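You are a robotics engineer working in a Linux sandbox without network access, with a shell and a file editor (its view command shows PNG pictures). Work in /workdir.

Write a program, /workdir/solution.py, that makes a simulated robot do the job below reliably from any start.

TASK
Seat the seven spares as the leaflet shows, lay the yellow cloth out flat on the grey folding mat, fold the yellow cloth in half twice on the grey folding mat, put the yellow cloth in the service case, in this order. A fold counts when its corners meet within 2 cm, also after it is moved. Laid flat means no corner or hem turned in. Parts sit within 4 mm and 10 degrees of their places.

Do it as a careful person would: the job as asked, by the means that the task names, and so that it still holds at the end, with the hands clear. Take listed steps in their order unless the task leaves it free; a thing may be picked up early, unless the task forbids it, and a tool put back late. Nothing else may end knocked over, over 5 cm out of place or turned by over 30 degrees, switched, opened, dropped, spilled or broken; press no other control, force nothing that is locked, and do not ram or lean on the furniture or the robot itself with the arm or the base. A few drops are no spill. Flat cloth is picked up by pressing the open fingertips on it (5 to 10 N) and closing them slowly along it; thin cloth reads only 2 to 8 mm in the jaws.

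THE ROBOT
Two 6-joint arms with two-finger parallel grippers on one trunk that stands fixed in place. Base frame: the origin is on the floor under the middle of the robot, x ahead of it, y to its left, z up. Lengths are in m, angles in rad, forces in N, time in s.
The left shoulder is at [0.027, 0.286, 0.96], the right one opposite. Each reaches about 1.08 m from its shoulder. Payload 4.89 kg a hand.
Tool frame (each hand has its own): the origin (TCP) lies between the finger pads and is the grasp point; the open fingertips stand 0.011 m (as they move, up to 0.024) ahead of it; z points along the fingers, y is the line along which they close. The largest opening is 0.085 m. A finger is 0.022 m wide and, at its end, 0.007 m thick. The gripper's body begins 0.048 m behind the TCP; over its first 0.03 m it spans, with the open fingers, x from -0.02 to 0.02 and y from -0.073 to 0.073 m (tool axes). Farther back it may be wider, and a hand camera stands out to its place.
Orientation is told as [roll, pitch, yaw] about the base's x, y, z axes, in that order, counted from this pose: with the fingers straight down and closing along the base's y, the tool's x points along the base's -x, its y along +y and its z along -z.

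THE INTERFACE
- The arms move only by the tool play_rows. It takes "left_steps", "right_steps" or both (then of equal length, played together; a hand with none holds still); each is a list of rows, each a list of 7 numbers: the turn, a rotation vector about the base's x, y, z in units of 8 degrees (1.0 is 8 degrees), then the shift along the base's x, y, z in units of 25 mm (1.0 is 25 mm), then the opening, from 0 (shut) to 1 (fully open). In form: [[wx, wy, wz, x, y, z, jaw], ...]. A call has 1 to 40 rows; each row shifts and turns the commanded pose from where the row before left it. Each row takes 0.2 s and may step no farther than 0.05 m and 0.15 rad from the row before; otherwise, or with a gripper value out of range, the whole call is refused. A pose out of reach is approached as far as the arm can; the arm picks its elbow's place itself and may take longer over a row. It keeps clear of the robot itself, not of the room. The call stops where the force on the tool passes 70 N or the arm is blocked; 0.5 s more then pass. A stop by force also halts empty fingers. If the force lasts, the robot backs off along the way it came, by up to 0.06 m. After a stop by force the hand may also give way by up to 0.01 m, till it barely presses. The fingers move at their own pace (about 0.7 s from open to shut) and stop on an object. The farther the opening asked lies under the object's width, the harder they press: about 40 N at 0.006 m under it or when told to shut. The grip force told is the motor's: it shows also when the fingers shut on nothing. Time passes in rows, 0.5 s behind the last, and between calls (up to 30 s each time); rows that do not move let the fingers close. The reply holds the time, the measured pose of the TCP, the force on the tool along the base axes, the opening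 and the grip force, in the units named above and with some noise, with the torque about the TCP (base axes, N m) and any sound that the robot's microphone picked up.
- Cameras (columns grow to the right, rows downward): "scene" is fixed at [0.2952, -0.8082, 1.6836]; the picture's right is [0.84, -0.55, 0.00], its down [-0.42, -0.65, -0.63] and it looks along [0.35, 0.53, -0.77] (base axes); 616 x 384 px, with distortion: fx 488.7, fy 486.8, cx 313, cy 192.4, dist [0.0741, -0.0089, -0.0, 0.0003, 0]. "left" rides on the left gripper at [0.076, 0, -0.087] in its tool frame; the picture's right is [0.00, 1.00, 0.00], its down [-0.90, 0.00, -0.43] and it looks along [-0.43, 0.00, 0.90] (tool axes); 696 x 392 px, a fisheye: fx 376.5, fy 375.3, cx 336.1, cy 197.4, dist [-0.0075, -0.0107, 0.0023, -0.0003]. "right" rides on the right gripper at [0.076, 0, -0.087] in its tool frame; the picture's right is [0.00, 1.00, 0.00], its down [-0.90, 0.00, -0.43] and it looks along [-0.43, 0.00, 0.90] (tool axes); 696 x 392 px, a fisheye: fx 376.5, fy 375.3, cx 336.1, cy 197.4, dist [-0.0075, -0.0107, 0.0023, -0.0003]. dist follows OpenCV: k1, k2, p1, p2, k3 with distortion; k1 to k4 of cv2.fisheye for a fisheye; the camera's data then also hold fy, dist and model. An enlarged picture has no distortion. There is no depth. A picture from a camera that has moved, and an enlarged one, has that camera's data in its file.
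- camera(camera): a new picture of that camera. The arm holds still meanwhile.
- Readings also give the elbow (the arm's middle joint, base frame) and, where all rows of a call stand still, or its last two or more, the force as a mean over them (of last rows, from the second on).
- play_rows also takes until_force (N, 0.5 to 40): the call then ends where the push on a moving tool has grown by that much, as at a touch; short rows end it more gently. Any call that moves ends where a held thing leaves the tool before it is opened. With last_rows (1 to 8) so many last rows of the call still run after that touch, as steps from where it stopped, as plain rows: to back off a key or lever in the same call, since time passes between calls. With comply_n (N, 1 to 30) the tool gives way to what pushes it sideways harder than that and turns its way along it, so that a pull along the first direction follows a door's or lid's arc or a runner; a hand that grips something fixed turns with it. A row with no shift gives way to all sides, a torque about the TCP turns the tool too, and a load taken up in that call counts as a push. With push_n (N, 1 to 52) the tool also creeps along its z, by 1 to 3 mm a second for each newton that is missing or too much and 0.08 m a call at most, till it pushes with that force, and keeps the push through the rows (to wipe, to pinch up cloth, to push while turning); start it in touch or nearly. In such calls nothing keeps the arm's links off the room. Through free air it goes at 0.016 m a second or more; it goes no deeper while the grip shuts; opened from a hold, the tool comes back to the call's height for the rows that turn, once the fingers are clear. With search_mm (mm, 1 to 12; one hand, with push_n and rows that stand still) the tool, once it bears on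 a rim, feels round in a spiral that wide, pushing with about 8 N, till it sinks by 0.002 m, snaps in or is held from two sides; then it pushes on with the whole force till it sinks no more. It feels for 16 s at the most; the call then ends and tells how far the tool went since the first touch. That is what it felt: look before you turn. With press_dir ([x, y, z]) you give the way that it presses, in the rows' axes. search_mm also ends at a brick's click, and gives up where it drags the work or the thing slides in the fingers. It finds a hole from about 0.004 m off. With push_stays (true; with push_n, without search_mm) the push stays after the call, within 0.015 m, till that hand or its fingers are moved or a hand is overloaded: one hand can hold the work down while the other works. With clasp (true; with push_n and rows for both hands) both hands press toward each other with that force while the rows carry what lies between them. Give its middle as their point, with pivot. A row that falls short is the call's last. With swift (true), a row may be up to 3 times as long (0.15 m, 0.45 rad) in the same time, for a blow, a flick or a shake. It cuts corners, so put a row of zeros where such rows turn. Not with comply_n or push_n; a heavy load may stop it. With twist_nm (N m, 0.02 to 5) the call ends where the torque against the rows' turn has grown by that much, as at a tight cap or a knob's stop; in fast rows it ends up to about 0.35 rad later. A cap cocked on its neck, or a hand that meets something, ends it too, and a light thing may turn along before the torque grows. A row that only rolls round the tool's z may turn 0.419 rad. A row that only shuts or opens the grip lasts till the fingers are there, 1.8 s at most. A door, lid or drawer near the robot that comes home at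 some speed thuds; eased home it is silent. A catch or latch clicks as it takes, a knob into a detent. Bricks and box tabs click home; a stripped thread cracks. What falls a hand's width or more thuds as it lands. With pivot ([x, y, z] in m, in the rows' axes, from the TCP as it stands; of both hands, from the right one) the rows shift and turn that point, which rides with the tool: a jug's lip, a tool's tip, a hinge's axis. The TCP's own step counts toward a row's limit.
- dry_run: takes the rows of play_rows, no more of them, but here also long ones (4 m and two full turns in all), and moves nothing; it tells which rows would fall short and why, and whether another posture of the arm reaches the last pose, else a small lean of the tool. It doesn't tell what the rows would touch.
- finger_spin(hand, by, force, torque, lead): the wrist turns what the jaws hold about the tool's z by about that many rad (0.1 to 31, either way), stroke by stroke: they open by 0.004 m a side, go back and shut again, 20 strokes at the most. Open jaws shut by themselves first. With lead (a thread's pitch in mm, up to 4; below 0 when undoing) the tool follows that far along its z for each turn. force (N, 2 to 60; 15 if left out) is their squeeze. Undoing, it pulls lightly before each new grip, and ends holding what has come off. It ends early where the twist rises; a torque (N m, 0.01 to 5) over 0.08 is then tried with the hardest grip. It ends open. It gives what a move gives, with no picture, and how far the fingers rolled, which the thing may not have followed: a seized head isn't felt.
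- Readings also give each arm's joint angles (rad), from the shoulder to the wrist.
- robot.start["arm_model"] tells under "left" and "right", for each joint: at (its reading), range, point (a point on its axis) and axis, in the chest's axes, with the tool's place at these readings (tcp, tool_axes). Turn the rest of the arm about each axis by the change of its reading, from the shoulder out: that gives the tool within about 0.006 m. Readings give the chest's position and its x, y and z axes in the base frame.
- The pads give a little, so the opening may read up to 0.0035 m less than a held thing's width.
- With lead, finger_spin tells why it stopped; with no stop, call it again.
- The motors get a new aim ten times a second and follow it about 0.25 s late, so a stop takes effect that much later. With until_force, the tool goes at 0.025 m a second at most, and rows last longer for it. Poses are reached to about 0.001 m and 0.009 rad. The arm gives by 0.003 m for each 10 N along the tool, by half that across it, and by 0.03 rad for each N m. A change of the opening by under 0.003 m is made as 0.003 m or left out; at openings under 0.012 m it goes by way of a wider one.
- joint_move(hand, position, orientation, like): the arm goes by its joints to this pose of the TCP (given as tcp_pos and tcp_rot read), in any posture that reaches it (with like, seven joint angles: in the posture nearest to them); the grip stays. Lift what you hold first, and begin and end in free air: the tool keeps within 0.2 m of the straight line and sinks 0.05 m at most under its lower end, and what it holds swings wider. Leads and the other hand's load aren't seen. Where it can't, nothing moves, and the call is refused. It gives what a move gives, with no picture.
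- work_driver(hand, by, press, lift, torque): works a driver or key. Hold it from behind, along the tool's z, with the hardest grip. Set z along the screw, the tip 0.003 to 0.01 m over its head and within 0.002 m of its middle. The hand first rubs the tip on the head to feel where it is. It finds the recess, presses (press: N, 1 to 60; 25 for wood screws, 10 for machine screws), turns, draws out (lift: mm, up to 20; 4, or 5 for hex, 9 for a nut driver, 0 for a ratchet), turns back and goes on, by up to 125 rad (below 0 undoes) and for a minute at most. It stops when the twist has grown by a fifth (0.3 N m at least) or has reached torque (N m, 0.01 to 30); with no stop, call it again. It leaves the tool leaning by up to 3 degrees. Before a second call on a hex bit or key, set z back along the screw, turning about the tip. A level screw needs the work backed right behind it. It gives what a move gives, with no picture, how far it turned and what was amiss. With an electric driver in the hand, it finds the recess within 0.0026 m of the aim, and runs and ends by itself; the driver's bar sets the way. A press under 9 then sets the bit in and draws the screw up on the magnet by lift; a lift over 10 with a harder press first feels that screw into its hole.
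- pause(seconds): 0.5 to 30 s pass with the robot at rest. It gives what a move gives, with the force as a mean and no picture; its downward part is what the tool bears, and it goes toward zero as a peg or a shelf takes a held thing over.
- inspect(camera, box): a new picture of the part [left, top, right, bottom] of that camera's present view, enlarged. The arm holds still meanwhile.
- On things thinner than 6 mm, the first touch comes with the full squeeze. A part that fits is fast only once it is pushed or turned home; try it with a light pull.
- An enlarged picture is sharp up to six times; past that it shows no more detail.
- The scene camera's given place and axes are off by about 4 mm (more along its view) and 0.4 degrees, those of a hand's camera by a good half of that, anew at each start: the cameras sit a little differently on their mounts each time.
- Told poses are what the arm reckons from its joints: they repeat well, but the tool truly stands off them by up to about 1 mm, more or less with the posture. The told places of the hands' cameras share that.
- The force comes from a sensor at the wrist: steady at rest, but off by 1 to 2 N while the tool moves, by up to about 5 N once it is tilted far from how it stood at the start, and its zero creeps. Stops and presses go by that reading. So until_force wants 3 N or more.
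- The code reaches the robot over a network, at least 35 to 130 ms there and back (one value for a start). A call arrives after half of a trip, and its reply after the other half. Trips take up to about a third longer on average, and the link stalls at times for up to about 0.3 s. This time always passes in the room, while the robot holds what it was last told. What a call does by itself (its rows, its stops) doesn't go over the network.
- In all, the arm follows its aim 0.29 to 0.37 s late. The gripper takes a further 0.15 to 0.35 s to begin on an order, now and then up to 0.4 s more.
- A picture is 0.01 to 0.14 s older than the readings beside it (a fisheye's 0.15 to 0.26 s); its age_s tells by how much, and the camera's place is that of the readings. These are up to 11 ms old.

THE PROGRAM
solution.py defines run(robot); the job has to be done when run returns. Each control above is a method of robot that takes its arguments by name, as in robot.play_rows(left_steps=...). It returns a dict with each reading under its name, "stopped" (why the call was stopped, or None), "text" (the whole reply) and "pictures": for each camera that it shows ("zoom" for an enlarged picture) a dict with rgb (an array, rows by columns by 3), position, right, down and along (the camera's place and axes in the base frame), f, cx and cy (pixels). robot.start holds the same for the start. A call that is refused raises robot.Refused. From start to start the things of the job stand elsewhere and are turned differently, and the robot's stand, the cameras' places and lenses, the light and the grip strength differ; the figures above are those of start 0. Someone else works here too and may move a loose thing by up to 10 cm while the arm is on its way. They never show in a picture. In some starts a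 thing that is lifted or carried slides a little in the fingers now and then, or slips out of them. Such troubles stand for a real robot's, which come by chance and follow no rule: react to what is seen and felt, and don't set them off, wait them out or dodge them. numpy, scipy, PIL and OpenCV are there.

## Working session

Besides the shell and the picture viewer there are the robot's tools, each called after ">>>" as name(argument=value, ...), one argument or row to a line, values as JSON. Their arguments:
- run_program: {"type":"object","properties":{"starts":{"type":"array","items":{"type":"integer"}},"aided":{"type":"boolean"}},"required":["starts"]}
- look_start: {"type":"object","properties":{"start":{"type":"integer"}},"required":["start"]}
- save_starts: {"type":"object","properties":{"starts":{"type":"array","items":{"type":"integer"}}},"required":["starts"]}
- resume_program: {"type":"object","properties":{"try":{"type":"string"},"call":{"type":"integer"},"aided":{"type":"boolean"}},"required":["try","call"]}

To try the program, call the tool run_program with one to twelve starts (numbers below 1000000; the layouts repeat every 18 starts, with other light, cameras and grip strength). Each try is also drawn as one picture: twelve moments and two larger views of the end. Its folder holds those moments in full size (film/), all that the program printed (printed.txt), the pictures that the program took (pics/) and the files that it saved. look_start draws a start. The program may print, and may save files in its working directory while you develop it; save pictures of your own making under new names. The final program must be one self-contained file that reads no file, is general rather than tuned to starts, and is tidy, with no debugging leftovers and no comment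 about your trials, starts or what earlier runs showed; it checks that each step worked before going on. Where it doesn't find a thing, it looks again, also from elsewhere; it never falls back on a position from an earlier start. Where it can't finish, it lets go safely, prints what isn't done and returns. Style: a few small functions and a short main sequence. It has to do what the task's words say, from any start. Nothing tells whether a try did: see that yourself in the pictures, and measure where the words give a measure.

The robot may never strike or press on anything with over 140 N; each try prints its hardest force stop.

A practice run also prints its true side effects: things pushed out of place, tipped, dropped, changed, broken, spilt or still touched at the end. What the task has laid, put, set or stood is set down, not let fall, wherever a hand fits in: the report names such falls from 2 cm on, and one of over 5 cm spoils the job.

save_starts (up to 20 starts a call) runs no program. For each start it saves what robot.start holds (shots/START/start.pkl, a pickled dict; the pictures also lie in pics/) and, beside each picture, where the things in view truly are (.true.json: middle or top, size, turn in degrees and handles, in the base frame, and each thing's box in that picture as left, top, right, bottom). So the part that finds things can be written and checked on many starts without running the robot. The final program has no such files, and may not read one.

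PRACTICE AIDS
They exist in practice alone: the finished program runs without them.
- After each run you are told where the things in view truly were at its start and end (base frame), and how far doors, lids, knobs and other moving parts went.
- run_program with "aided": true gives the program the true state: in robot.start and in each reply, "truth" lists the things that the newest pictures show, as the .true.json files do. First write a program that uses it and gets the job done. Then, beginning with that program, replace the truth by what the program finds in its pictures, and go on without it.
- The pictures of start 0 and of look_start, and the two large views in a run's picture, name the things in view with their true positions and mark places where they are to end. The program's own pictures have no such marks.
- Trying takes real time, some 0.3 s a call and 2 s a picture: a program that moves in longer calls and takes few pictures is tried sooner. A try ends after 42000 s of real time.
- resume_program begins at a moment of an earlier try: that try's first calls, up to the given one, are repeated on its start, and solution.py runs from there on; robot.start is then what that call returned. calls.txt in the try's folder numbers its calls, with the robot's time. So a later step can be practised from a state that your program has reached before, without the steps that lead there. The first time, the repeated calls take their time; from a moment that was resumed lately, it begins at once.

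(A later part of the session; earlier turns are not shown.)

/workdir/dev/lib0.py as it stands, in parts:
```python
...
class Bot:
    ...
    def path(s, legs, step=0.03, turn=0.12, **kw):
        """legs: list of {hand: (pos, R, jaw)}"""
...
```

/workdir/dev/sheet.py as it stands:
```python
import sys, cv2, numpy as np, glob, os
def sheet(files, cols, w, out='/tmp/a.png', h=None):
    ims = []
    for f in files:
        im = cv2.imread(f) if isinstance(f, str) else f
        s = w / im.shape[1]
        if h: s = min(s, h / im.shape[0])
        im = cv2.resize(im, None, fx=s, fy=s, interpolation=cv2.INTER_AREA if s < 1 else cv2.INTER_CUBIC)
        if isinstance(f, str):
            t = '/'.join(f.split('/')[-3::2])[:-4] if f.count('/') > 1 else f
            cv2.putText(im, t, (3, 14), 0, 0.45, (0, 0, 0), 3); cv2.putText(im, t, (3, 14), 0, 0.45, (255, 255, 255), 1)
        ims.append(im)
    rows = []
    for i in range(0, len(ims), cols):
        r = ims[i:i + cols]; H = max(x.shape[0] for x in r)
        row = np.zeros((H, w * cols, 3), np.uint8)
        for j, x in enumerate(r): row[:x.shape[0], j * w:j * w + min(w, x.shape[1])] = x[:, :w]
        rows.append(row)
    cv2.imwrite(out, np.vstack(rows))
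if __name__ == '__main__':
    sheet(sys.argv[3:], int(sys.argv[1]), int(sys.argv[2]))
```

>>> run_program(
  starts=[1,2,5,8,13,15,16,17],
  aided=true,
)

```text
start 1: the program ran to its end; ended at 119 s after 53 calls; force stops 0; side effects: none; picture: runs/010_start1/film.png
truly, at the start (base frame, m): oil bottle middle [0.94, -0.318, 0.782], turned -106.0 degrees; grease pot middle [0.653, -0.298, 0.762], turned 153.0 degrees; filter cartridge middle [0.619, -0.382, 0.764], turned -80.0 degrees; spare relay middle [0.674, -0.489, 0.762], turned -115.0 degrees; shock absorber middle [0.721, -0.434, 0.77], turned 25.0 degrees; suction cup middle [0.855, -0.425, 0.761], turned -136.0 degrees; suction cup middle [0.769, -0.311, 0.761], turned -42.0 degrees; yellow cloth middle [0.759, 0.424, 0.756], its own corners [[0.757, 0.506, 0.741], [0.727, 0.438, 0.742], [0.779, 0.29, 0.743], [0.815, 0.422, 0.741]], 22% lying open; grey folding mat top [0.788, 0.143, 0.742], turned -90.0 degrees; case top [0.711, -0.15, 0.744], turned -90.0 degrees; service case middle [0.77, -0.15, 0.752], turned -90.0 degrees
truly, at the end (base frame, m): oil bottle middle [0.94, -0.318, 0.782], turned -106.0 degrees; grease pot middle [0.653, -0.298, 0.762], turned 153.0 degrees; filter cartridge middle [0.619, -0.382, 0.764], turned -80.0 degrees; spare relay middle [0.674, -0.489, 0.762], turned -115.0 degrees; shock absorber middle [0.721, -0.434, 0.77], turned 25.0 degrees; suction cup middle [0.855, -0.425, 0.761], turned -136.0 degrees; suction cup middle [0.769, -0.311, 0.761], turned -42.0 degrees; yellow cloth middle [0.8, 0.139, 0.744], its own corners [[0.642, 0.244, 0.743], [0.902, 0.293, 0.761], [0.955, 0.031, 0.744], [0.692, -0.017, 0.743]], 97%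 lying open; grey folding mat top [0.788, 0.143, 0.742], turned -90.0 degrees; case top [0.711, -0.15, 0.744], turned -90.0 degrees; service case middle [0.77, -0.15, 0.752], turned -90.0 degrees

start 2: the program ran to its end; ended at 214 s after 90 calls; force stops 0; side effects: none; picture: runs/010_start2/film.png
truly, at the start (base frame, m): oil bottle middle [0.721, -0.407, 0.782], turned 119.0 degrees; grease pot middle [0.813, -0.306, 0.762], turned 61.0 degrees; filter cartridge middle [0.666, -0.454, 0.764], turned -89.0 degrees; spare relay middle [0.462, -0.425, 0.762], turned 104.0 degrees; shock absorber middle [0.487, -0.337, 0.77], turned 34.0 degrees; suction cup middle [0.615, -0.368, 0.761], turned 58.0 degrees; suction cup middle [0.552, -0.362, 0.761], turned -19.0 degrees; yellow cloth middle [0.602, 0.429, 0.756], its own corners [[0.614, 0.514, 0.741], [0.58, 0.437, 0.741], [0.576, 0.295, 0.743], [0.517, 0.454, 0.744]], 29% lying open; grey folding mat top [0.638, 0.143, 0.742], turned -90.0 degrees; case top [0.561, -0.15, 0.744], turned -90.0 degrees; service case middle [0.62, -0.15, 0.752], turned -90.0 degrees
truly, at the end (base frame, m): oil bottle middle [0.721, -0.407, 0.782], turned 119.0 degrees; grease pot middle [0.813, -0.306, 0.762], turned 61.0 degrees; filter cartridge middle [0.666, -0.454, 0.764], turned -89.0 degrees; spare relay middle [0.462, -0.425, 0.762], turned 104.0 degrees; shock absorber middle [0.487, -0.337, 0.77], turned 34.0 degrees; suction cup middle [0.615, -0.368, 0.761], turned 58.0 degrees; suction cup middle [0.552, -0.362, 0.761], turned -19.0 degrees; yellow cloth middle [0.62, 0.139, 0.744], its own corners [[0.755, 0.002, 0.747], [0.745, 0.264, 0.765], [0.481, 0.262, 0.745], [0.492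, 0.015, 0.743]], 96% lying open; grey folding mat top [0.638, 0.143, 0.742], turned -90.0 degrees; case top [0.561, -0.15, 0.744], turned -90.0 degrees; service case middle [0.62, -0.15, 0.752], turned -90.0 degrees

start 5: the program ran to its end; ended at 222 s after 91 calls; force stops 0; side effects: none; picture: runs/010_start5/film.png
truly, at the start (base frame, m): oil bottle middle [0.745, -0.353, 0.782], turned -79.0 degrees; grease pot middle [0.556, -0.467, 0.762], turned -44.0 degrees; filter cartridge middle [0.623, -0.359, 0.764], turned -164.0 degrees; spare relay middle [0.72, -0.419, 0.762], turned -159.0 degrees; shock absorber middle [0.656, -0.448, 0.77], turned -2.0 degrees; suction cup middle [0.812, -0.382, 0.761], turned -62.0 degrees; suction cup middle [0.687, -0.347, 0.761], turned 118.0 degrees; yellow cloth middle [0.692, 0.316, 0.759], its own corners [[0.726, 0.387, 0.741], [0.675, 0.313, 0.742], [0.617, 0.207, 0.743], [0.639, 0.377, 0.745]], 27% lying open; grey folding mat top [0.688, 0.093, 0.742], turned -90.0 degrees; case top [0.611, -0.2, 0.744], turned -90.0 degrees; service case middle [0.67, -0.2, 0.752], turned -90.0 degrees; leaflet middle [0.985, -0.148, 0.873], turned -90.0 degrees
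truly, at the end (base frame, m): oil bottle middle [0.745, -0.353, 0.782], turned -79.0 degrees; grease pot middle [0.556, -0.467, 0.762], turned -44.0 degrees; filter cartridge middle [0.623, -0.359, 0.764], turned -164.0 degrees; spare relay middle [0.72, -0.419, 0.762], turned -159.0 degrees; shock absorber middle [0.656, -0.448, 0.77], turned -2.0 degrees; suction cup middle [0.812, -0.382, 0.761], turned -62.0 degrees; suction cup middle [0.687, -0.347, 0.761], turned 118.0 degrees; yellow cloth middle [0.667, 0.101, 0.744], its own corners [[0.795, 0.241, 0.743], [0.541, 0.226, 0.743], [0.538, -0.021, 0.743], [0.789, -0.01, 0.743]], 96% lying open; grey folding mat top [0.688, 0.093, 0.742], turned -90.0 degrees; case top [0.611, -0.2, 0.744], turned -90.0 degrees; service case middle [0.67, -0.2, 0.752], turned -90.0 degrees

start 8: the program ran to its end; ended at 184 s after 82 calls; force stops 0; side effects: none; picture: runs/010_start8/film.png
truly, at the start (base frame, m): oil bottle middle [0.915, -0.437, 0.782], turned -35.0 degrees; grease pot middle [0.866, -0.615, 0.762], turned 156.0 degrees; filter cartridge middle [0.664, -0.47, 0.764], turned -76.0 degrees; spare relay middle [0.787, -0.508, 0.762], turned 1.0 degrees; shock absorber middle [0.716, -0.5, 0.77], turned 161.0 degrees; suction cup middle [0.672, -0.546, 0.761], turned 86.0 degrees; suction cup middle [0.764, -0.58, 0.761], turned 141.0 degrees; yellow cloth middle [0.816, 0.244, 0.756], its own corners [[0.833, 0.31, 0.741], [0.793, 0.242, 0.742], [0.776, 0.12, 0.749], [0.844, 0.247, 0.774]], 20% lying open; grey folding mat top [0.788, -0.007, 0.742], turned -90.0 degrees; case top [0.711, -0.3, 0.744], turned -90.0 degrees
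truly, at the end (base frame, m): oil bottle middle [0.915, -0.437, 0.782], turned -35.0 degrees; grease pot middle [0.866, -0.615, 0.762], turned 156.0 degrees; filter cartridge middle [0.664, -0.47, 0.764], turned -76.0 degrees; spare relay middle [0.787, -0.508, 0.762], turned 1.0 degrees; shock absorber middle [0.716, -0.5, 0.77], turned 161.0 degrees; suction cup middle [0.672, -0.546, 0.761], turned 86.0 degrees; suction cup middle [0.764, -0.58, 0.761], turned 141.0 degrees; yellow cloth middle [0.733, -0.107, 0.747], its own corners [[0.657, -0.15, 0.754], [0.555, -0.079, 0.746], [0.679, -0.05, 0.743], [0.873, -0.135, 0.762]], 57% lying open; grey folding mat top [0.788, -0.007, 0.742], turned -90.0 degrees; case top [0.711, -0.3, 0.744], turned -90.0 degrees; service case middle [0.77, -0.3, 0.752], turned -90.0 degrees

start 13: the program ran to its end; ended at 195 s after 84 calls; force stops 0; side effects: none; picture: runs/010_start13/film.png
truly, at the start (base frame, m): oil bottle middle [0.629, -0.302, 0.782], turned 110.0 degrees; grease pot middle [0.757, -0.445, 0.762], turned -88.0 degrees; filter cartridge middle [0.938, -0.156, 0.764], turned -130.0 degrees; spare relay middle [0.847, -0.306, 0.762], turned -53.0 degrees; shock absorber middle [0.693, -0.402, 0.77], turned -120.0 degrees; suction cup middle [0.921, -0.241, 0.761], turned -131.0 degrees; suction cup middle [0.77, -0.298, 0.761], turned 11.0 degrees; yellow cloth middle [0.667, 0.476, 0.757], its own corners [[0.698, 0.539, 0.741], [0.663, 0.471, 0.741], [0.618, 0.352, 0.748], [0.591, 0.523, 0.741]], 27% lying open; grey folding mat top [0.738, 0.193, 0.742], turned -90.0 degrees; case top [0.661, -0.1, 0.744], turned -90.0 degrees; service case middle [0.72, -0.1,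 0.752], turned -90.0 degrees
truly, at the end (base frame, m): oil bottle middle [0.629, -0.302, 0.782], turned 110.0 degrees; grease pot middle [0.757, -0.445, 0.762], turned -88.0 degrees; filter cartridge middle [0.938, -0.156, 0.764], turned -130.0 degrees; spare relay middle [0.847, -0.306, 0.762], turned -53.0 degrees; shock absorber middle [0.693, -0.402, 0.77], turned -120.0 degrees; suction cup middle [0.921, -0.241, 0.761], turned -131.0 degrees; suction cup middle [0.77, -0.298, 0.761], turned 11.0 degrees; yellow cloth middle [0.714, 0.195, 0.745], its own corners [[0.583, 0.058, 0.743], [0.836, 0.061, 0.758], [0.845, 0.337, 0.744], [0.607, 0.322, 0.743]], 91% lying open; grey folding mat top [0.738, 0.193, 0.742], turned -90.0 degrees; case top [0.661, -0.1, 0.744], turned -90.0 degrees; service case middle [0.72, -0.1, 0.752], turned -90.0 degrees

start 15: the program ran to its end; ended at 214 s after 88 calls; force stops 0; side effects: none; picture: runs/010_start15/film.png
truly, at the start (base frame, m): oil bottle middle [0.71, -0.474, 0.782], turned 166.0 degrees; grease pot middle [0.831, -0.489, 0.762], turned 71.0 degrees; filter cartridge middle [0.586, -0.5, 0.764], turned -41.0 degrees; spare relay middle [0.639, -0.533, 0.762], turned -82.0 degrees; shock absorber middle [0.861, -0.587, 0.77], turned 22.0 degrees; suction cup middle [0.515, -0.566, 0.761], turned 69.0 degrees; suction cup middle [0.702, -0.641, 0.761], turned 84.0 degrees; yellow cloth middle [0.691, 0.24, 0.758], its own corners [[0.68, 0.316, 0.741], [0.675, 0.236, 0.741], [0.702, 0.107, 0.743], [0.612, 0.228, 0.741]], 24% lying open; grey folding mat top [0.688, -0.007, 0.742], turned -90.0 degrees; case top [0.611, -0.3, 0.744], turned -90.0 degrees
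truly, at the end (base frame, m): oil bottle middle [0.71, -0.474, 0.782], turned 166.0 degrees; grease pot middle [0.831, -0.489, 0.762], turned 71.0 degrees; filter cartridge middle [0.586, -0.5, 0.764], turned -41.0 degrees; spare relay middle [0.639, -0.533, 0.762], turned -82.0 degrees; shock absorber middle [0.861, -0.587, 0.77], turned 22.0 degrees; suction cup middle [0.515, -0.566, 0.761], turned 69.0 degrees; suction cup middle [0.702, -0.641, 0.761], turned 84.0 degrees; yellow cloth middle [0.623, -0.131, 0.75], its own corners [[0.498, -0.099, 0.743], [0.746, -0.195, 0.76], [0.618, -0.138, 0.747], [0.465, -0.107, 0.749]], 39% lying open; grey folding mat top [0.688, -0.007, 0.742], turned -90.0 degrees; case top [0.602, -0.297, 0.744], turned -88.0 degrees; service case middle [0.661, -0.295, 0.752], turned -88.0 degrees

start 16: the program ran to its end; ended at 197 s after 81 calls; force stops 0; side effects: none; picture: runs/010_start16/film.png
truly, at the start (base frame, m): oil bottle middle [0.754, -0.432, 0.782], turned -143.0 degrees; grease pot middle [0.824, -0.38, 0.762], turned 177.0 degrees; filter cartridge middle [0.637, -0.333, 0.764], turned -78.0 degrees; spare relay middle [0.693, -0.33, 0.762], turned -74.0 degrees; shock absorber middle [0.846, -0.465, 0.77], turned -45.0 degrees; suction cup middle [0.656, -0.427, 0.761], turned 129.0 degrees; suction cup middle [0.949, -0.363, 0.761], turned 12.0 degrees; yellow cloth middle [0.826, 0.31, 0.759], its own corners [[0.852, 0.401, 0.741], [0.829, 0.318, 0.741], [0.781, 0.179, 0.743], [0.742, 0.338, 0.741]], 28% lying open; grey folding mat top [0.788, 0.093, 0.742], turned -90.0 degrees; case top [0.711, -0.2, 0.744], turned -90.0 degrees; service case middle [0.77, -0.2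, 0.752], turned -90.0 degrees
truly, at the end (base frame, m): oil bottle middle [0.754, -0.432, 0.782], turned -143.0 degrees; grease pot middle [0.824, -0.38, 0.762], turned 177.0 degrees; filter cartridge middle [0.637, -0.333, 0.764], turned -78.0 degrees; spare relay middle [0.693, -0.33, 0.762], turned -74.0 degrees; shock absorber middle [0.846, -0.465, 0.77], turned -45.0 degrees; suction cup middle [0.656, -0.427, 0.761], turned 129.0 degrees; suction cup middle [0.949, -0.363, 0.761], turned 12.0 degrees; yellow cloth middle [0.774, 0.1, 0.745], its own corners [[0.637, -0.037, 0.743], [0.901, -0.01, 0.743], [0.909, 0.237, 0.743], [0.637, 0.215, 0.744]], 94% lying open; grey folding mat top [0.788, 0.093, 0.742], turned -90.0 degrees; case top [0.711, -0.2, 0.744], turned -90.0 degrees; service case middle [0.77, -0.2, 0.752], turned -90.0 degrees

start 17: the program ran to its end; ended at 203 s after 85 calls; force stops 1, the hardest at 80 N; side effects: none; picture: runs/010_start17/film.png
truly, at the start (base frame, m): oil bottle middle [0.477, -0.294, 0.782], turned -4.0 degrees; grease pot middle [0.381, -0.353, 0.762], turned -58.0 degrees; filter cartridge middle [0.485, -0.496, 0.764], turned 82.0 degrees; spare relay middle [0.562, -0.474, 0.762], turned 3.0 degrees; shock absorber middle [0.65, -0.379, 0.77], turned -166.0 degrees; suction cup middle [0.568, -0.39, 0.761], turned 111.0 degrees; suction cup middle [0.623, -0.282, 0.761], turned -71.0 degrees; yellow cloth middle [0.442, 0.478, 0.756], its own corners [[0.406, 0.552, 0.741], [0.406, 0.464, 0.743], [0.455, 0.348, 0.741], [0.505, 0.466, 0.747]], 23% lying open; grey folding mat top [0.488, 0.143, 0.742], turned -90.0 degrees; case top [0.411, -0.15, 0.744], turned -90.0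 degrees; service case middle [0.47, -0.15, 0.752], turned -90.0 degrees; leaflet middle [0.81, -0.159, 0.873], turned -91.0 degrees
truly, at the end (base frame, m): oil bottle middle [0.477, -0.294, 0.782], turned -4.0 degrees; grease pot middle [0.381, -0.353, 0.762], turned -58.0 degrees; filter cartridge middle [0.485, -0.496, 0.764], turned 82.0 degrees; spare relay middle [0.562, -0.474, 0.762], turned 3.0 degrees; shock absorber middle [0.65, -0.379, 0.77], turned -166.0 degrees; suction cup middle [0.568, -0.39, 0.761], turned 111.0 degrees; suction cup middle [0.623, -0.282, 0.761], turned -71.0 degrees; yellow cloth middle [0.459, 0.143, 0.744], its own corners [[0.599, 0.26, 0.743], [0.595, 0.029, 0.743], [0.322, 0.005, 0.747], [0.328, 0.281, 0.743]], 96% lying open; grey folding mat top [0.488, 0.143, 0.742], turned -90.0 degrees; case top [0.411, -0.15, 0.744], turned -90.0 degrees; service case middle [0.47, -0.15, 0.752], turned -90.0 degrees
```

```bash
cd /workdir; python3 dev/sheet.py 9 215 runs/010_start1/sv*.jpg runs/010_start2/sv*.jpg runs/010_start5/sv*.jpg runs/010_start13/sv*.jpg runs/010_start16/sv*.jpg runs/010_start17/sv*.jpg; grep -H -E "STOPPED|SHORT" runs/010_start*/log.txt | cut -c1-330
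```

```text
runs/010_start15/log.txt:  STOPPED stopped in row 5 (left hand): the held thing left the tool; the commanded pose is now the measured one
runs/010_start15/log.txt:  SHORT left [ 0.5708 -0.1969  0.769  61.4086  0.      0.      0.03  ] [ 0.5764 -0.2008  0.7838] [61.8221 -0.2865 -1.8908] ["left joints allow a turn about the tool's z of: [4.712, -1.222]"]
runs/010_start15/log.txt:  SHORT left [ 0.5764 -0.2008  0.8338 61.8221 -0.2865 -1.8908  0.03  ] [ 0.5708 -0.1982  0.8182] [61.8794 -0.1146  0.2292] ["left joints allow a turn about the tool's z of: [4.712, -1.222]"]
runs/010_start15/log.txt:  SHORT left [ 0.5705 -0.1969  0.769  60.8414  0.      0.      0.03  ] [ 0.5729 -0.1987  0.7765] [60.7908 -0.2865 -0.2865] ["left joints allow a turn about the tool's z of: [4.712, -1.222]"]
runs/010_start15/log.txt:  STOPPED stopped in row 3 (right hand): the held thing left the tool; the commanded pose is now the measured one
runs/010_start15/log.txt:  STOPPED stopped in row 3 (left hand): the held thing left the tool; the commanded pose is now the measured one
runs/010_start16/log.txt:  STOPPED stopped in row 3 (right hand): the held thing left the tool; the commanded pose is now the measured one
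runs/010_start17/log.txt:  SHORT left [ 0.23    0.2696  0.82    0.3878  0.     -0.      0.    ] [0.2297 0.2694 0.8763] [ 0.1719 -0.1719  0.1146] ["left hand out of reach, approached as far as the arm can: row 9 (row 9: the arm would meet the robot's body; short by 0.019 m and 0.0 rad)", "left joints allow a turn about the tool's
runs/010_start17/log.txt:  SHORT right [ 0.23    0.0164  0.82   -0.0133  0.      0.      0.    ] [0.229  0.0155 0.8575] [ 0.1146 -0.     -0.2292] ["left hand out of reach, approached as far as the arm can: row 9 (row 9: the arm would meet the robot's body; short by 0.019 m and 0.0 rad)", "left joints allow a turn about the tool'
runs/010_start17/log.txt:  SHORT left [ 0.23    0.253   0.82    0.5754  0.     -0.      0.    ] [0.2306 0.2532 0.8379] [ 0.4011 -0.     -0.1146] ["left hand out of reach, approached as far as the arm can: row 10 (row 10: the arm would meet the robot's body; short by 0.017 m and 0.0 rad)", "left joints allow a turn about the tool
runs/010_start17/log.txt:  STOPPED stopped in row 9 (left hand): the force on the tool passed its limit at 80 N (the readings are from after the stop); the commanded pose is now the measured one
runs/010_start17/log.txt:  SHORT left [ 0.23    0.253   0.82    0.7444  0.     -0.      0.    ] [0.2298 0.2536 0.8366] [ 0.6875 -0.      0.2865] ["left hand out of reach, approached as far as the arm can: row 10 (row 10: the arm would meet the robot's body; short by 0.016 m and 0.0 rad)", "left joints allow a turn about the tool
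runs/010_start5/log.txt:  STOPPED stopped in row 3 (right hand): the held thing left the tool; the commanded pose is now the measured one
runs/010_start8/log.txt:  STOPPED stopped in row 3 (left hand): the held thing left the tool; the commanded pose is now the measured one
runs/010_start8/log.txt:  STOPPED stopped in row 3 (left hand): the held thing left the tool; the commanded pose is now the measured one
```

View /tmp/a.png

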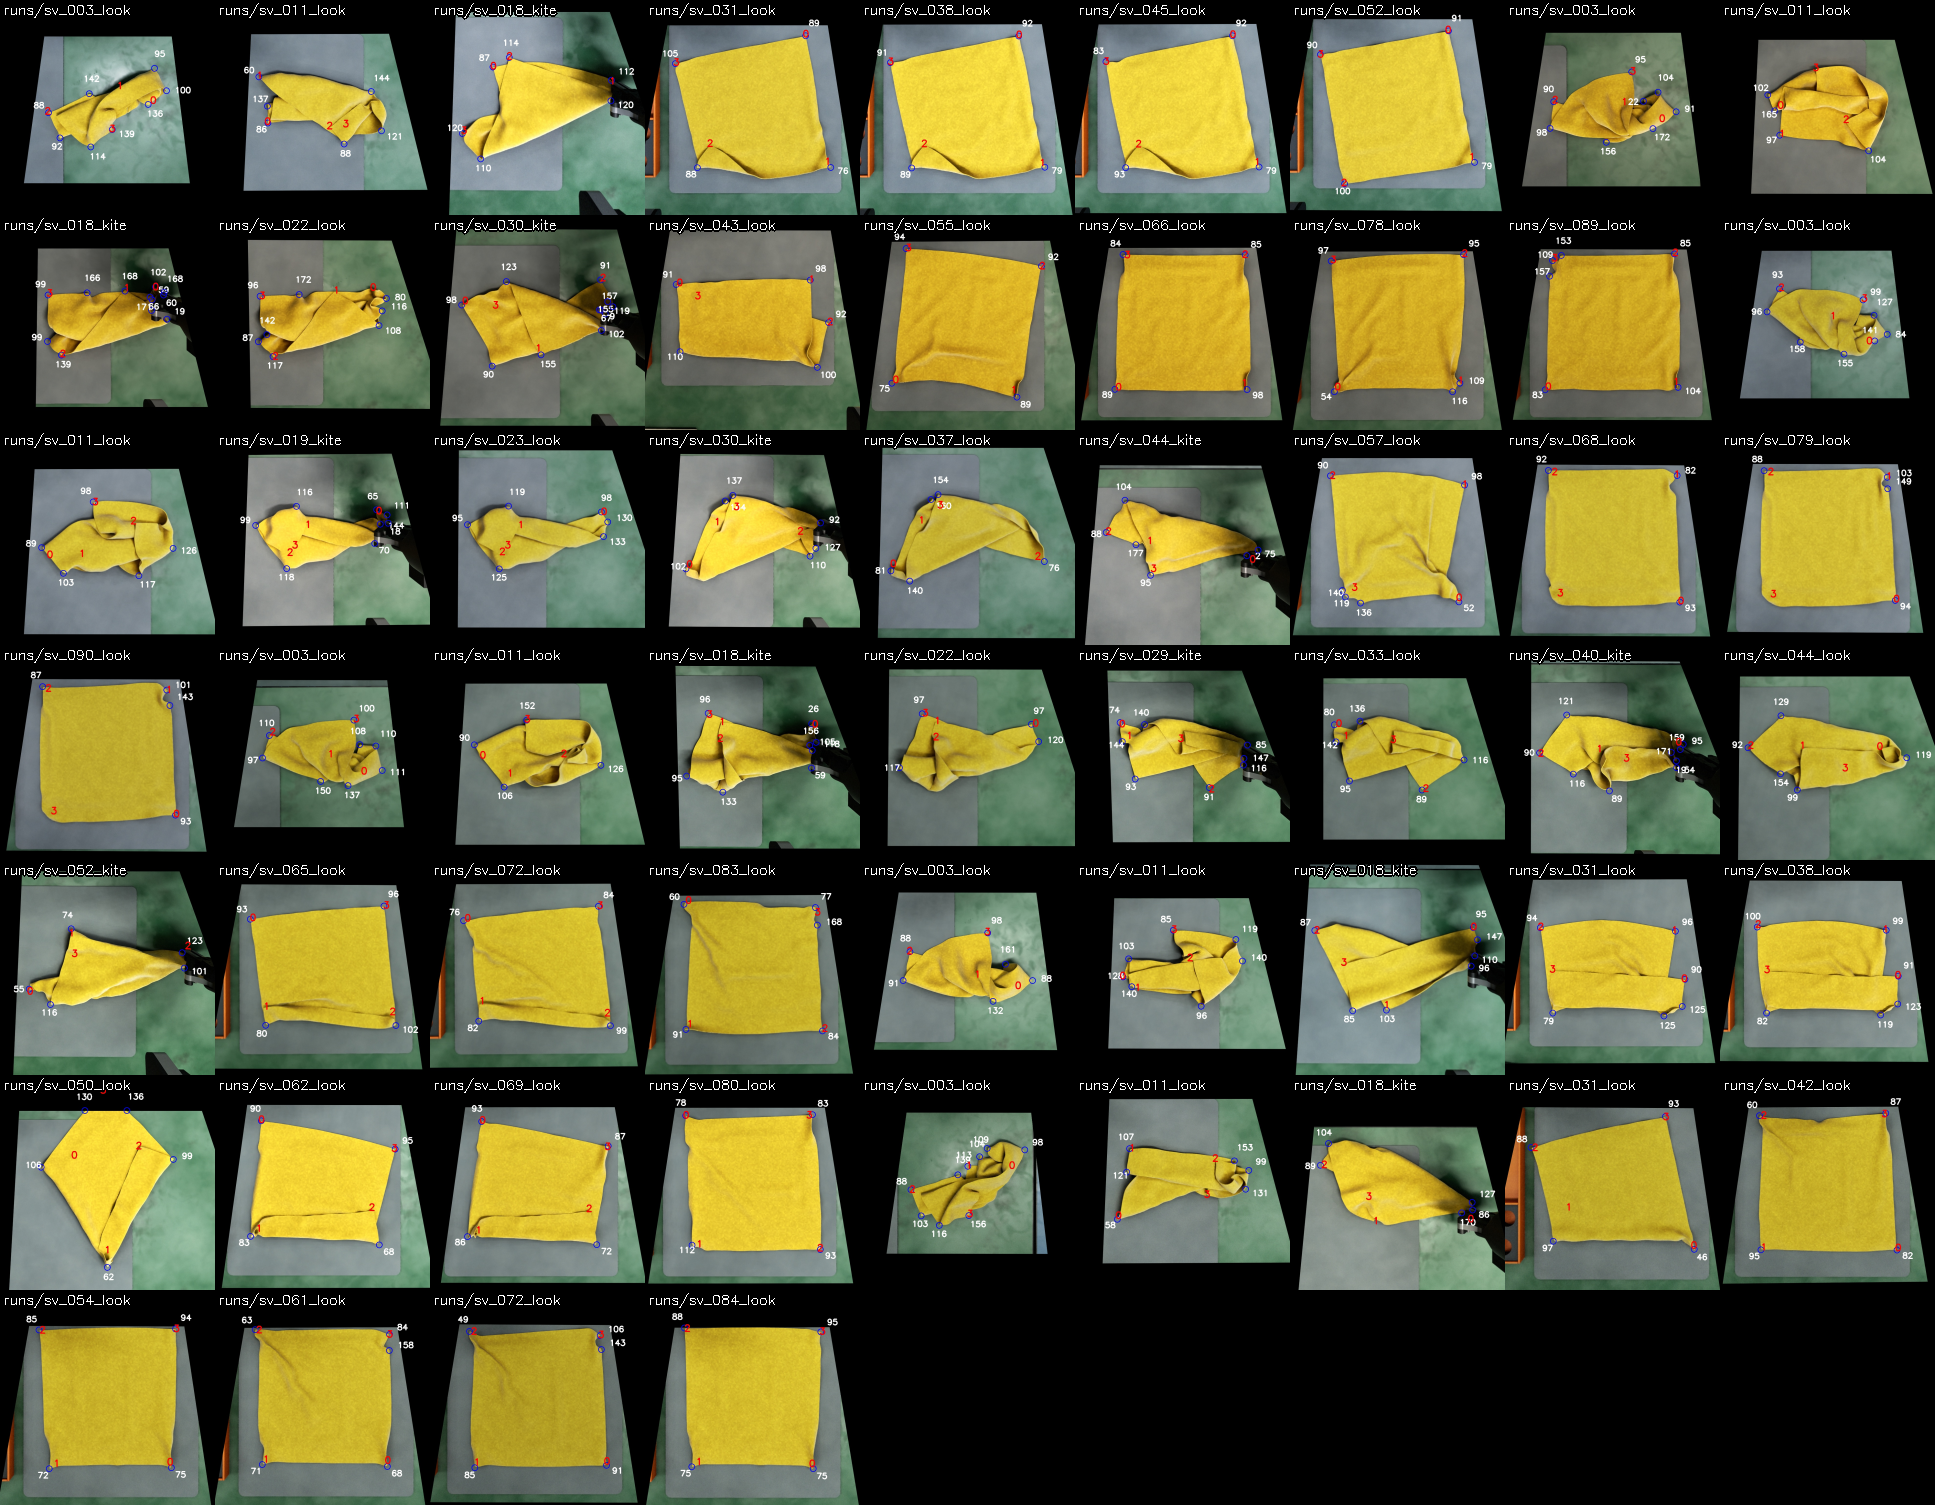

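```bash
cd /workdir; grep -E "pair|shut|lift" runs/010_start1/log.txt | cut -c1-150 | tail -22; echo; grep -B3 -A6 "passed its limit" runs/010_start17/log.txt | cut -c1-200; echo; for s in 13 16 5; do grep -B2 -A1 "w=0.000[0-5]" runs/010_start$s/log.txt | grep -E "lift|pair" | cut -c1-130; done; python3 dev/sheet.py 9 215 runs/010_start8/sv*.jpg runs/010_start15/sv*.jpg
```

```text
  5   12s(  49) shut     left  p=[0.7756 0.3428 0.7671] a=[-0.  0.  0.] w=0.0037 F=[ 0.5 -0.6  7.5] g=7
  6   13s(  59) lift     left  p=[0.775  0.343  0.7935] a=[-0. -0.  0.] w=0.0016 F=[-0.6  0.3 -0.4] g=38
 13   31s( 121) shut     left  p=[0.7063 0.1265 0.7682] a=[72. -0.  0.] w=0.0021 F=[-1.8  1.6  7.6] g=40
 14   33s( 128) lift     left  p=[0.7059 0.1265 0.795 ] a=[72. -0. -0.] w=0.0021 F=[-0.3  0.3 -0.4] g=39
 20   53s( 225) shut     right p=[0.7229 0.1984 0.7692] a=[-6.  2.  0.] w=0.0048 F=[-0.8  2.2  7.1] g=11
 21   55s( 237) lift     right p=[0.723  0.1968 0.7949] a=[-6.  2. -0.] w=0.0016 F=[0.1 0.5 0.2] g=38
   pair 2.6 [0.6422 0.2493] [ 0.6992 -0.0171] -1 12.085695776095193
 33   83s( 342) shut     left  p=[0.6627 0.2237 0.7673] a=[12. -0. -1.] w=0.0023 F=[-1.2 -1.8  7.3] g=39
 33   83s( 342) shut     right p=[0.7092 0.0123 0.7675] a=[12.  0. -0.] w=0.0000 F=[-0.8 -1.5  7.7] g=32
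 34   84s( 348) lift     left  p=[0.662  0.2239 0.7928] a=[12. -0. -0.] w=0.0023 F=[ 0.1  0.2 -0.7] g=40
 34   84s( 348) lift     right p=[0.7091 0.012  0.7933] a=[12.  0. -0.] w=0.0000 F=[ 0.1  0.2 -0.4] g=32
   pair 1.5 [0.6426 0.2469] [ 0.6971 -0.0157] -1 11.728149784763644
 40   97s( 377) shut     left  p=[0.6627 0.2229 0.7673] a=[11.  0.  0.] w=0.0023 F=[-1.9  2.3  8.7] g=39
 40   97s( 377) shut     right p=[0.7079 0.0139 0.7677] a=[12.  0.  0.] w=0.0000 F=[-0.8 -1.5  5.9] g=31
 41   98s( 383) lift     left  p=[0.6627 0.2228 0.7931] a=[12.  0.  0.] w=0.0023 F=[ 0.3  0.2 -0.4] g=39
 41   98s( 383) lift     right p=[0.7074 0.0138 0.7938] a=[12.  0.  0.] w=0.0000 F=[-0.2  0.1 -0.6] g=31
   pair 2.3 [0.6425 0.246 ] [ 0.6954 -0.0131] -1 11.549144968373824
 47  111s( 412) shut     left  p=[0.6626 0.222  0.7675] a=[11.  0. -0.] w=0.0023 F=[-1.7  3.3  6.2] g=39
 47  111s( 412) shut     right p=[0.708  0.0135 0.768 ] a=[12. -0. -0.] w=0.0007 F=[ 1.  -1.7  5.9] g=39
 48  112s( 419) lift     left  p=[0.6624 0.2218 0.7938] a=[12.  0. -0.] w=0.0023 F=[-0.1  0.  -0.7] g=38
 48  112s( 419) lift     right p=[0.7076 0.0139 0.7939] a=[12. -0. -0.] w=0.0005 F=[0.1 0.1 0.1] g=39

   survey 61 look area 0.0729 0.92 [[0.595, 0.266, 0.744], [0.593, 0.017, 0.743], [0.328, 0.003, 0.755], [0.337, 0.27, 0.743]]
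   sides [0.258  0.249  0.2656 0.2674] [0.3749 0.3599] z [0.744 0.743 0.755 0.743]
   pair 3.7 [0.3357 0.2716] [ 0.3257 -0.0032] -1 -2.0835644476029387
  STOPPED stopped in row 9 (left hand): the force on the tool passed its limit at 80 N (the readings are from after the stop); the commanded pose is now the measured one
 63  153s( 572) shut     left  p=[0.3438 0.2432 0.7678] a=[-2. -0. -0.] w=0.0032 F=[ 1.9 -2.1  5.7] g=4
 63  153s( 572) shut     right p=[0.3378 0.0239 0.7694] a=[-2. -0.  0.] w=0.0041 F=[-1.9  1.6  5.5] g=10
 64  155s( 579) lift     left  p=[0.3438 0.2437 0.7974] a=[-2. -0. -0.] w=0.0028 F=[ 0.3 -0.4 -0.9] g=3
 64  155s( 579) lift     right p=[0.3386 0.0223 0.7975] a=[-2. -0.  0.] w=0.0024 F=[-0.5  0.2  0.4] g=21
 65  158s( 591) up       left  p=[0.5378 0.2513 1.0805] a=[-1. -0.  0.] w=0.0028 F=[ 0.2  0.  -0.2] g=4
 65  158s( 591) up       right p=[0.5376 0.0352 1.0795] a=[-1.  0. -0.] w=0.0024 F=[ 0.  -0.5  1.5] g=21

   pair 1.1 [0.6135 0.3095] [0.6402 0.0357] -1 5.587500457602786
 68  166s( 626) lift     left  p=[0.6321 0.2834 0.7943] a=[ 6. -0.  0.] w=0.0000 F=[-0.1 -0.2 -0.1] g=14
 68  166s( 626) lift     right p=[0.6522 0.0651 0.7933] a=[ 6. -0. -0.] w=0.0027 F=[ 0.2  0.2 -0.7] g=20
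   pair 1.9 [0.7302 0.2166] [ 0.7232 -0.0598] 1 -1.46235905716307
 34   86s( 361) lift     left  p=[0.7409 0.1856 0.7941] a=[-2. -0. -0.] w=0.0028 F=[ 0.   0.  -0.5] g=4
 34   86s( 361) lift     right p=[ 0.7359 -0.0303  0.7944] a=[-2. -0.  0.] w=0.0000 F=[0.8 0.4 0. ] g=28
   pair 1.3 [0.7075 0.2624] [ 0.6494 -0.0117] -1 -11.982457635937621
 65  163s( 653) lift     left  p=[0.7164 0.2309 0.7938] a=[-12.   0.   0.] w=0.0025 F=[-0.4  0.1 -0.5] g=35
 65  163s( 653) lift     right p=[0.6683 0.0126 0.7943] a=[-12.   0.  -0.] w=0.0000 F=[ 0.3  0.1 -0.1] g=29
 33   82s( 358) lift     right p=[0.676  0.1267 0.7932] a=[6. 0. 0.] w=0.0000 F=[-0.1  0.1 -0.8] g=29
```

View /tmp/a.png

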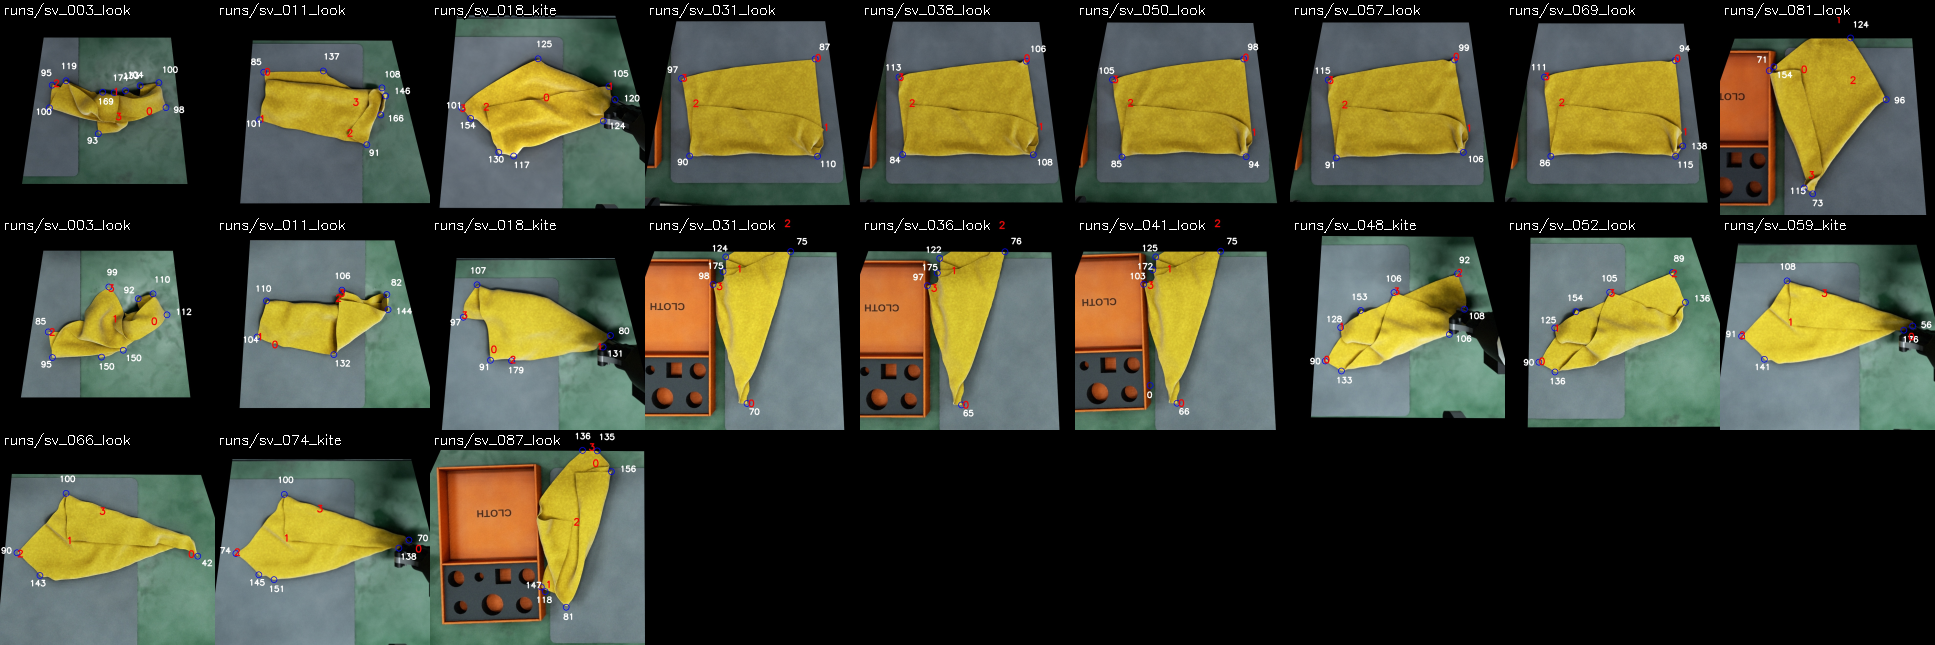

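```bash
cd /workdir; sed -n '60,66p' runs/010_start17/calls.txt | cut -c1-400; echo; grep -E "shut|lift|up |taut|span|front|laid" runs/010_start15/log.txt | sed -n '7,19p' | cut -c1-140; grep -h -E "taut" runs/010_start*/log.txt | awk '{for(i=1;i<=NF;i++) if($i ~ /^w=/) printf "%s ", $i; print $NF}' | sort | uniq -c | sort -k2 | head -40 | tr '\n' ';'; grep -h "span" runs/010_start*/log.txt | awk '{print $2,$3}' | tr '\n' ';'
```

```text
60 147.8 s inspect
61 148.0 s inspect
62 151.1 s play_rows
63 153.4 s play_rows
64 154.8 s play_rows
65 157.5 s play_rows
66 159.1 s play_rows

 20   51s( 210) shut     right p=[0.6655 0.0436 0.7711] a=[4. 0. 1.] w=0.0016 F=[0.3 1.1 3.5] g=34
 21   52s( 216) lift     right p=[0.6652 0.0431 0.7995] a=[4. 0. 1.] w=0.0016 F=[0.2 0.1 0. ] g=34
 23   56s( 232) up       left  p=[0.5198 0.1055 1.0795] a=[-0.  0.  0.] w=0.0000 F=[-0.2  0.6 -0.2] g=26
 23   56s( 232) up       right p=[ 0.5201 -0.1192  1.0795] a=[-1. -0.  0.] w=0.0016 F=[ 0.3  0.3 -0.2] g=35
 24   62s( 253) taut     left  p=[0.5198 0.218  1.08  ] a=[-0. -0. -1.] w=0.0000 F=[-0.2  0.2  0.1] g=26
 24   62s( 253) taut     right p=[ 0.5197 -0.142   1.0798] a=[-1.  0. -0.] w=0.0016 F=[-0.1  0.3  0. ] g=35
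   span 0.36 False [[0.538, -0.156, 1.054], [0.463, -0.161, 0.809], [0.532, -0.065, 0.743], [0.508, -0.175, 0.854]]
 25   64s( 264) front    left  p=[0.4305 0.2096 0.8205] a=[-0. -0.  0.] w=0.0000 F=[0.2 0.1 0.7] g=26
 25   64s( 264) front    right p=[ 0.4304 -0.1419  0.8205] a=[-1. -0.  0.] w=0.0016 F=[ 0.7 -0.5 -0.1] g=34
 26   68s( 281) laid     left  p=[0.788  0.2102 0.7685] a=[-0. -0.  0.] w=0.0000 F=[-0.6  0.   0.3] g=26
 26   68s( 281) laid     right p=[ 0.7883 -0.1415  0.7708] a=[-1. -0.  0.] w=0.0020 F=[-3.2  0.9  5.3] g=35
 43  102s( 361) shut     left  p=[ 0.5087 -0.0707  0.7677] a=[-52.  -0.   1.] w=0.0040 F=[1.3 2.  6.6] g=13
 44  103s( 369) lift     left  p=[ 0.5062 -0.0715  0.7945] a=[-52.  -0.   0.] w=0.0028 F=[-0.2 -0.1 -0.4] g=7
      1 w=0.0000 g=17;      1 w=0.0000 g=26;      1 w=0.0000 g=28;      1 w=0.0008 g=0;      1 w=0.0015 g=22;      2 w=0.0016 g=35;      1 w=0.0016 g=38;      1 w=0.0017 g=35;      2 w=0.0017 g=38;      1 w=0.0020 g=19;      2 w=0.0020 g=20;      1 w=0.0020 g=35;      3 w=0.0020 g=38;      1 w=0.0020 g=4;      1 w=0.0020 g=40;      3 w=0.0020 g=41;      1 w=0.0021 g=39;      1 w=0.0024 g=12;      1 w=0.0024 g=14;      2 w=0.0024 g=20;      1 w=0.0024 g=21;      3 w=0.0024 g=38;      1 w=0.0024 g=41;      1 w=0.0024 g=8;      1 w=0.0024 g=9;      2 w=0.0025 g=20;      2 w=0.0025 g=34;      1 w=0.0025 g=35;      1 w=0.0025 g=6;      1 w=0.0027 g=12;      1 w=0.0028 g=19;      1 w=0.0028 g=8;      2 w=0.0028 g=9;      1 w=0.0032 g=2;      1 w=0.0032 g=20;      1 w=0.0032 g=3;      2 w=0.0032 g=4;      1 w=0.0032 g=6;      1 w=0.0048 g=20;      1 w=0.0075 g=36;0.242 True;0.243 True;0.231 True;0.36 False;0.359 False;0.248 True;0.238 True;0.24 True;0.238 True;0.261 True;0.24 True;0.228 True;0.229 True;0.228 True;0.256 True;0.23 True;0.226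 True;0.212 True;0.221 True;0.202 True;0.226 True;0.219 True;0.225 True;0.255 True;0.23 True;0.234 True;0.238 True;
```

```bash
cd /workdir; python3 - <<'E'
import pickle,cv2,sys
sys.path.insert(0,'dev')
from sheet import sheet
fs=['010_start2/sv_066_look','010_start5/sv_090_look','010_start16/sv_080_look','010_start17/sv_084_look']
sheet([pickle.load(open('runs/%s.pkl'%f,'rb'))[0]['rgb'][...,::-1].copy() for f in fs],2,696)
E
```

```text
(no output)
```

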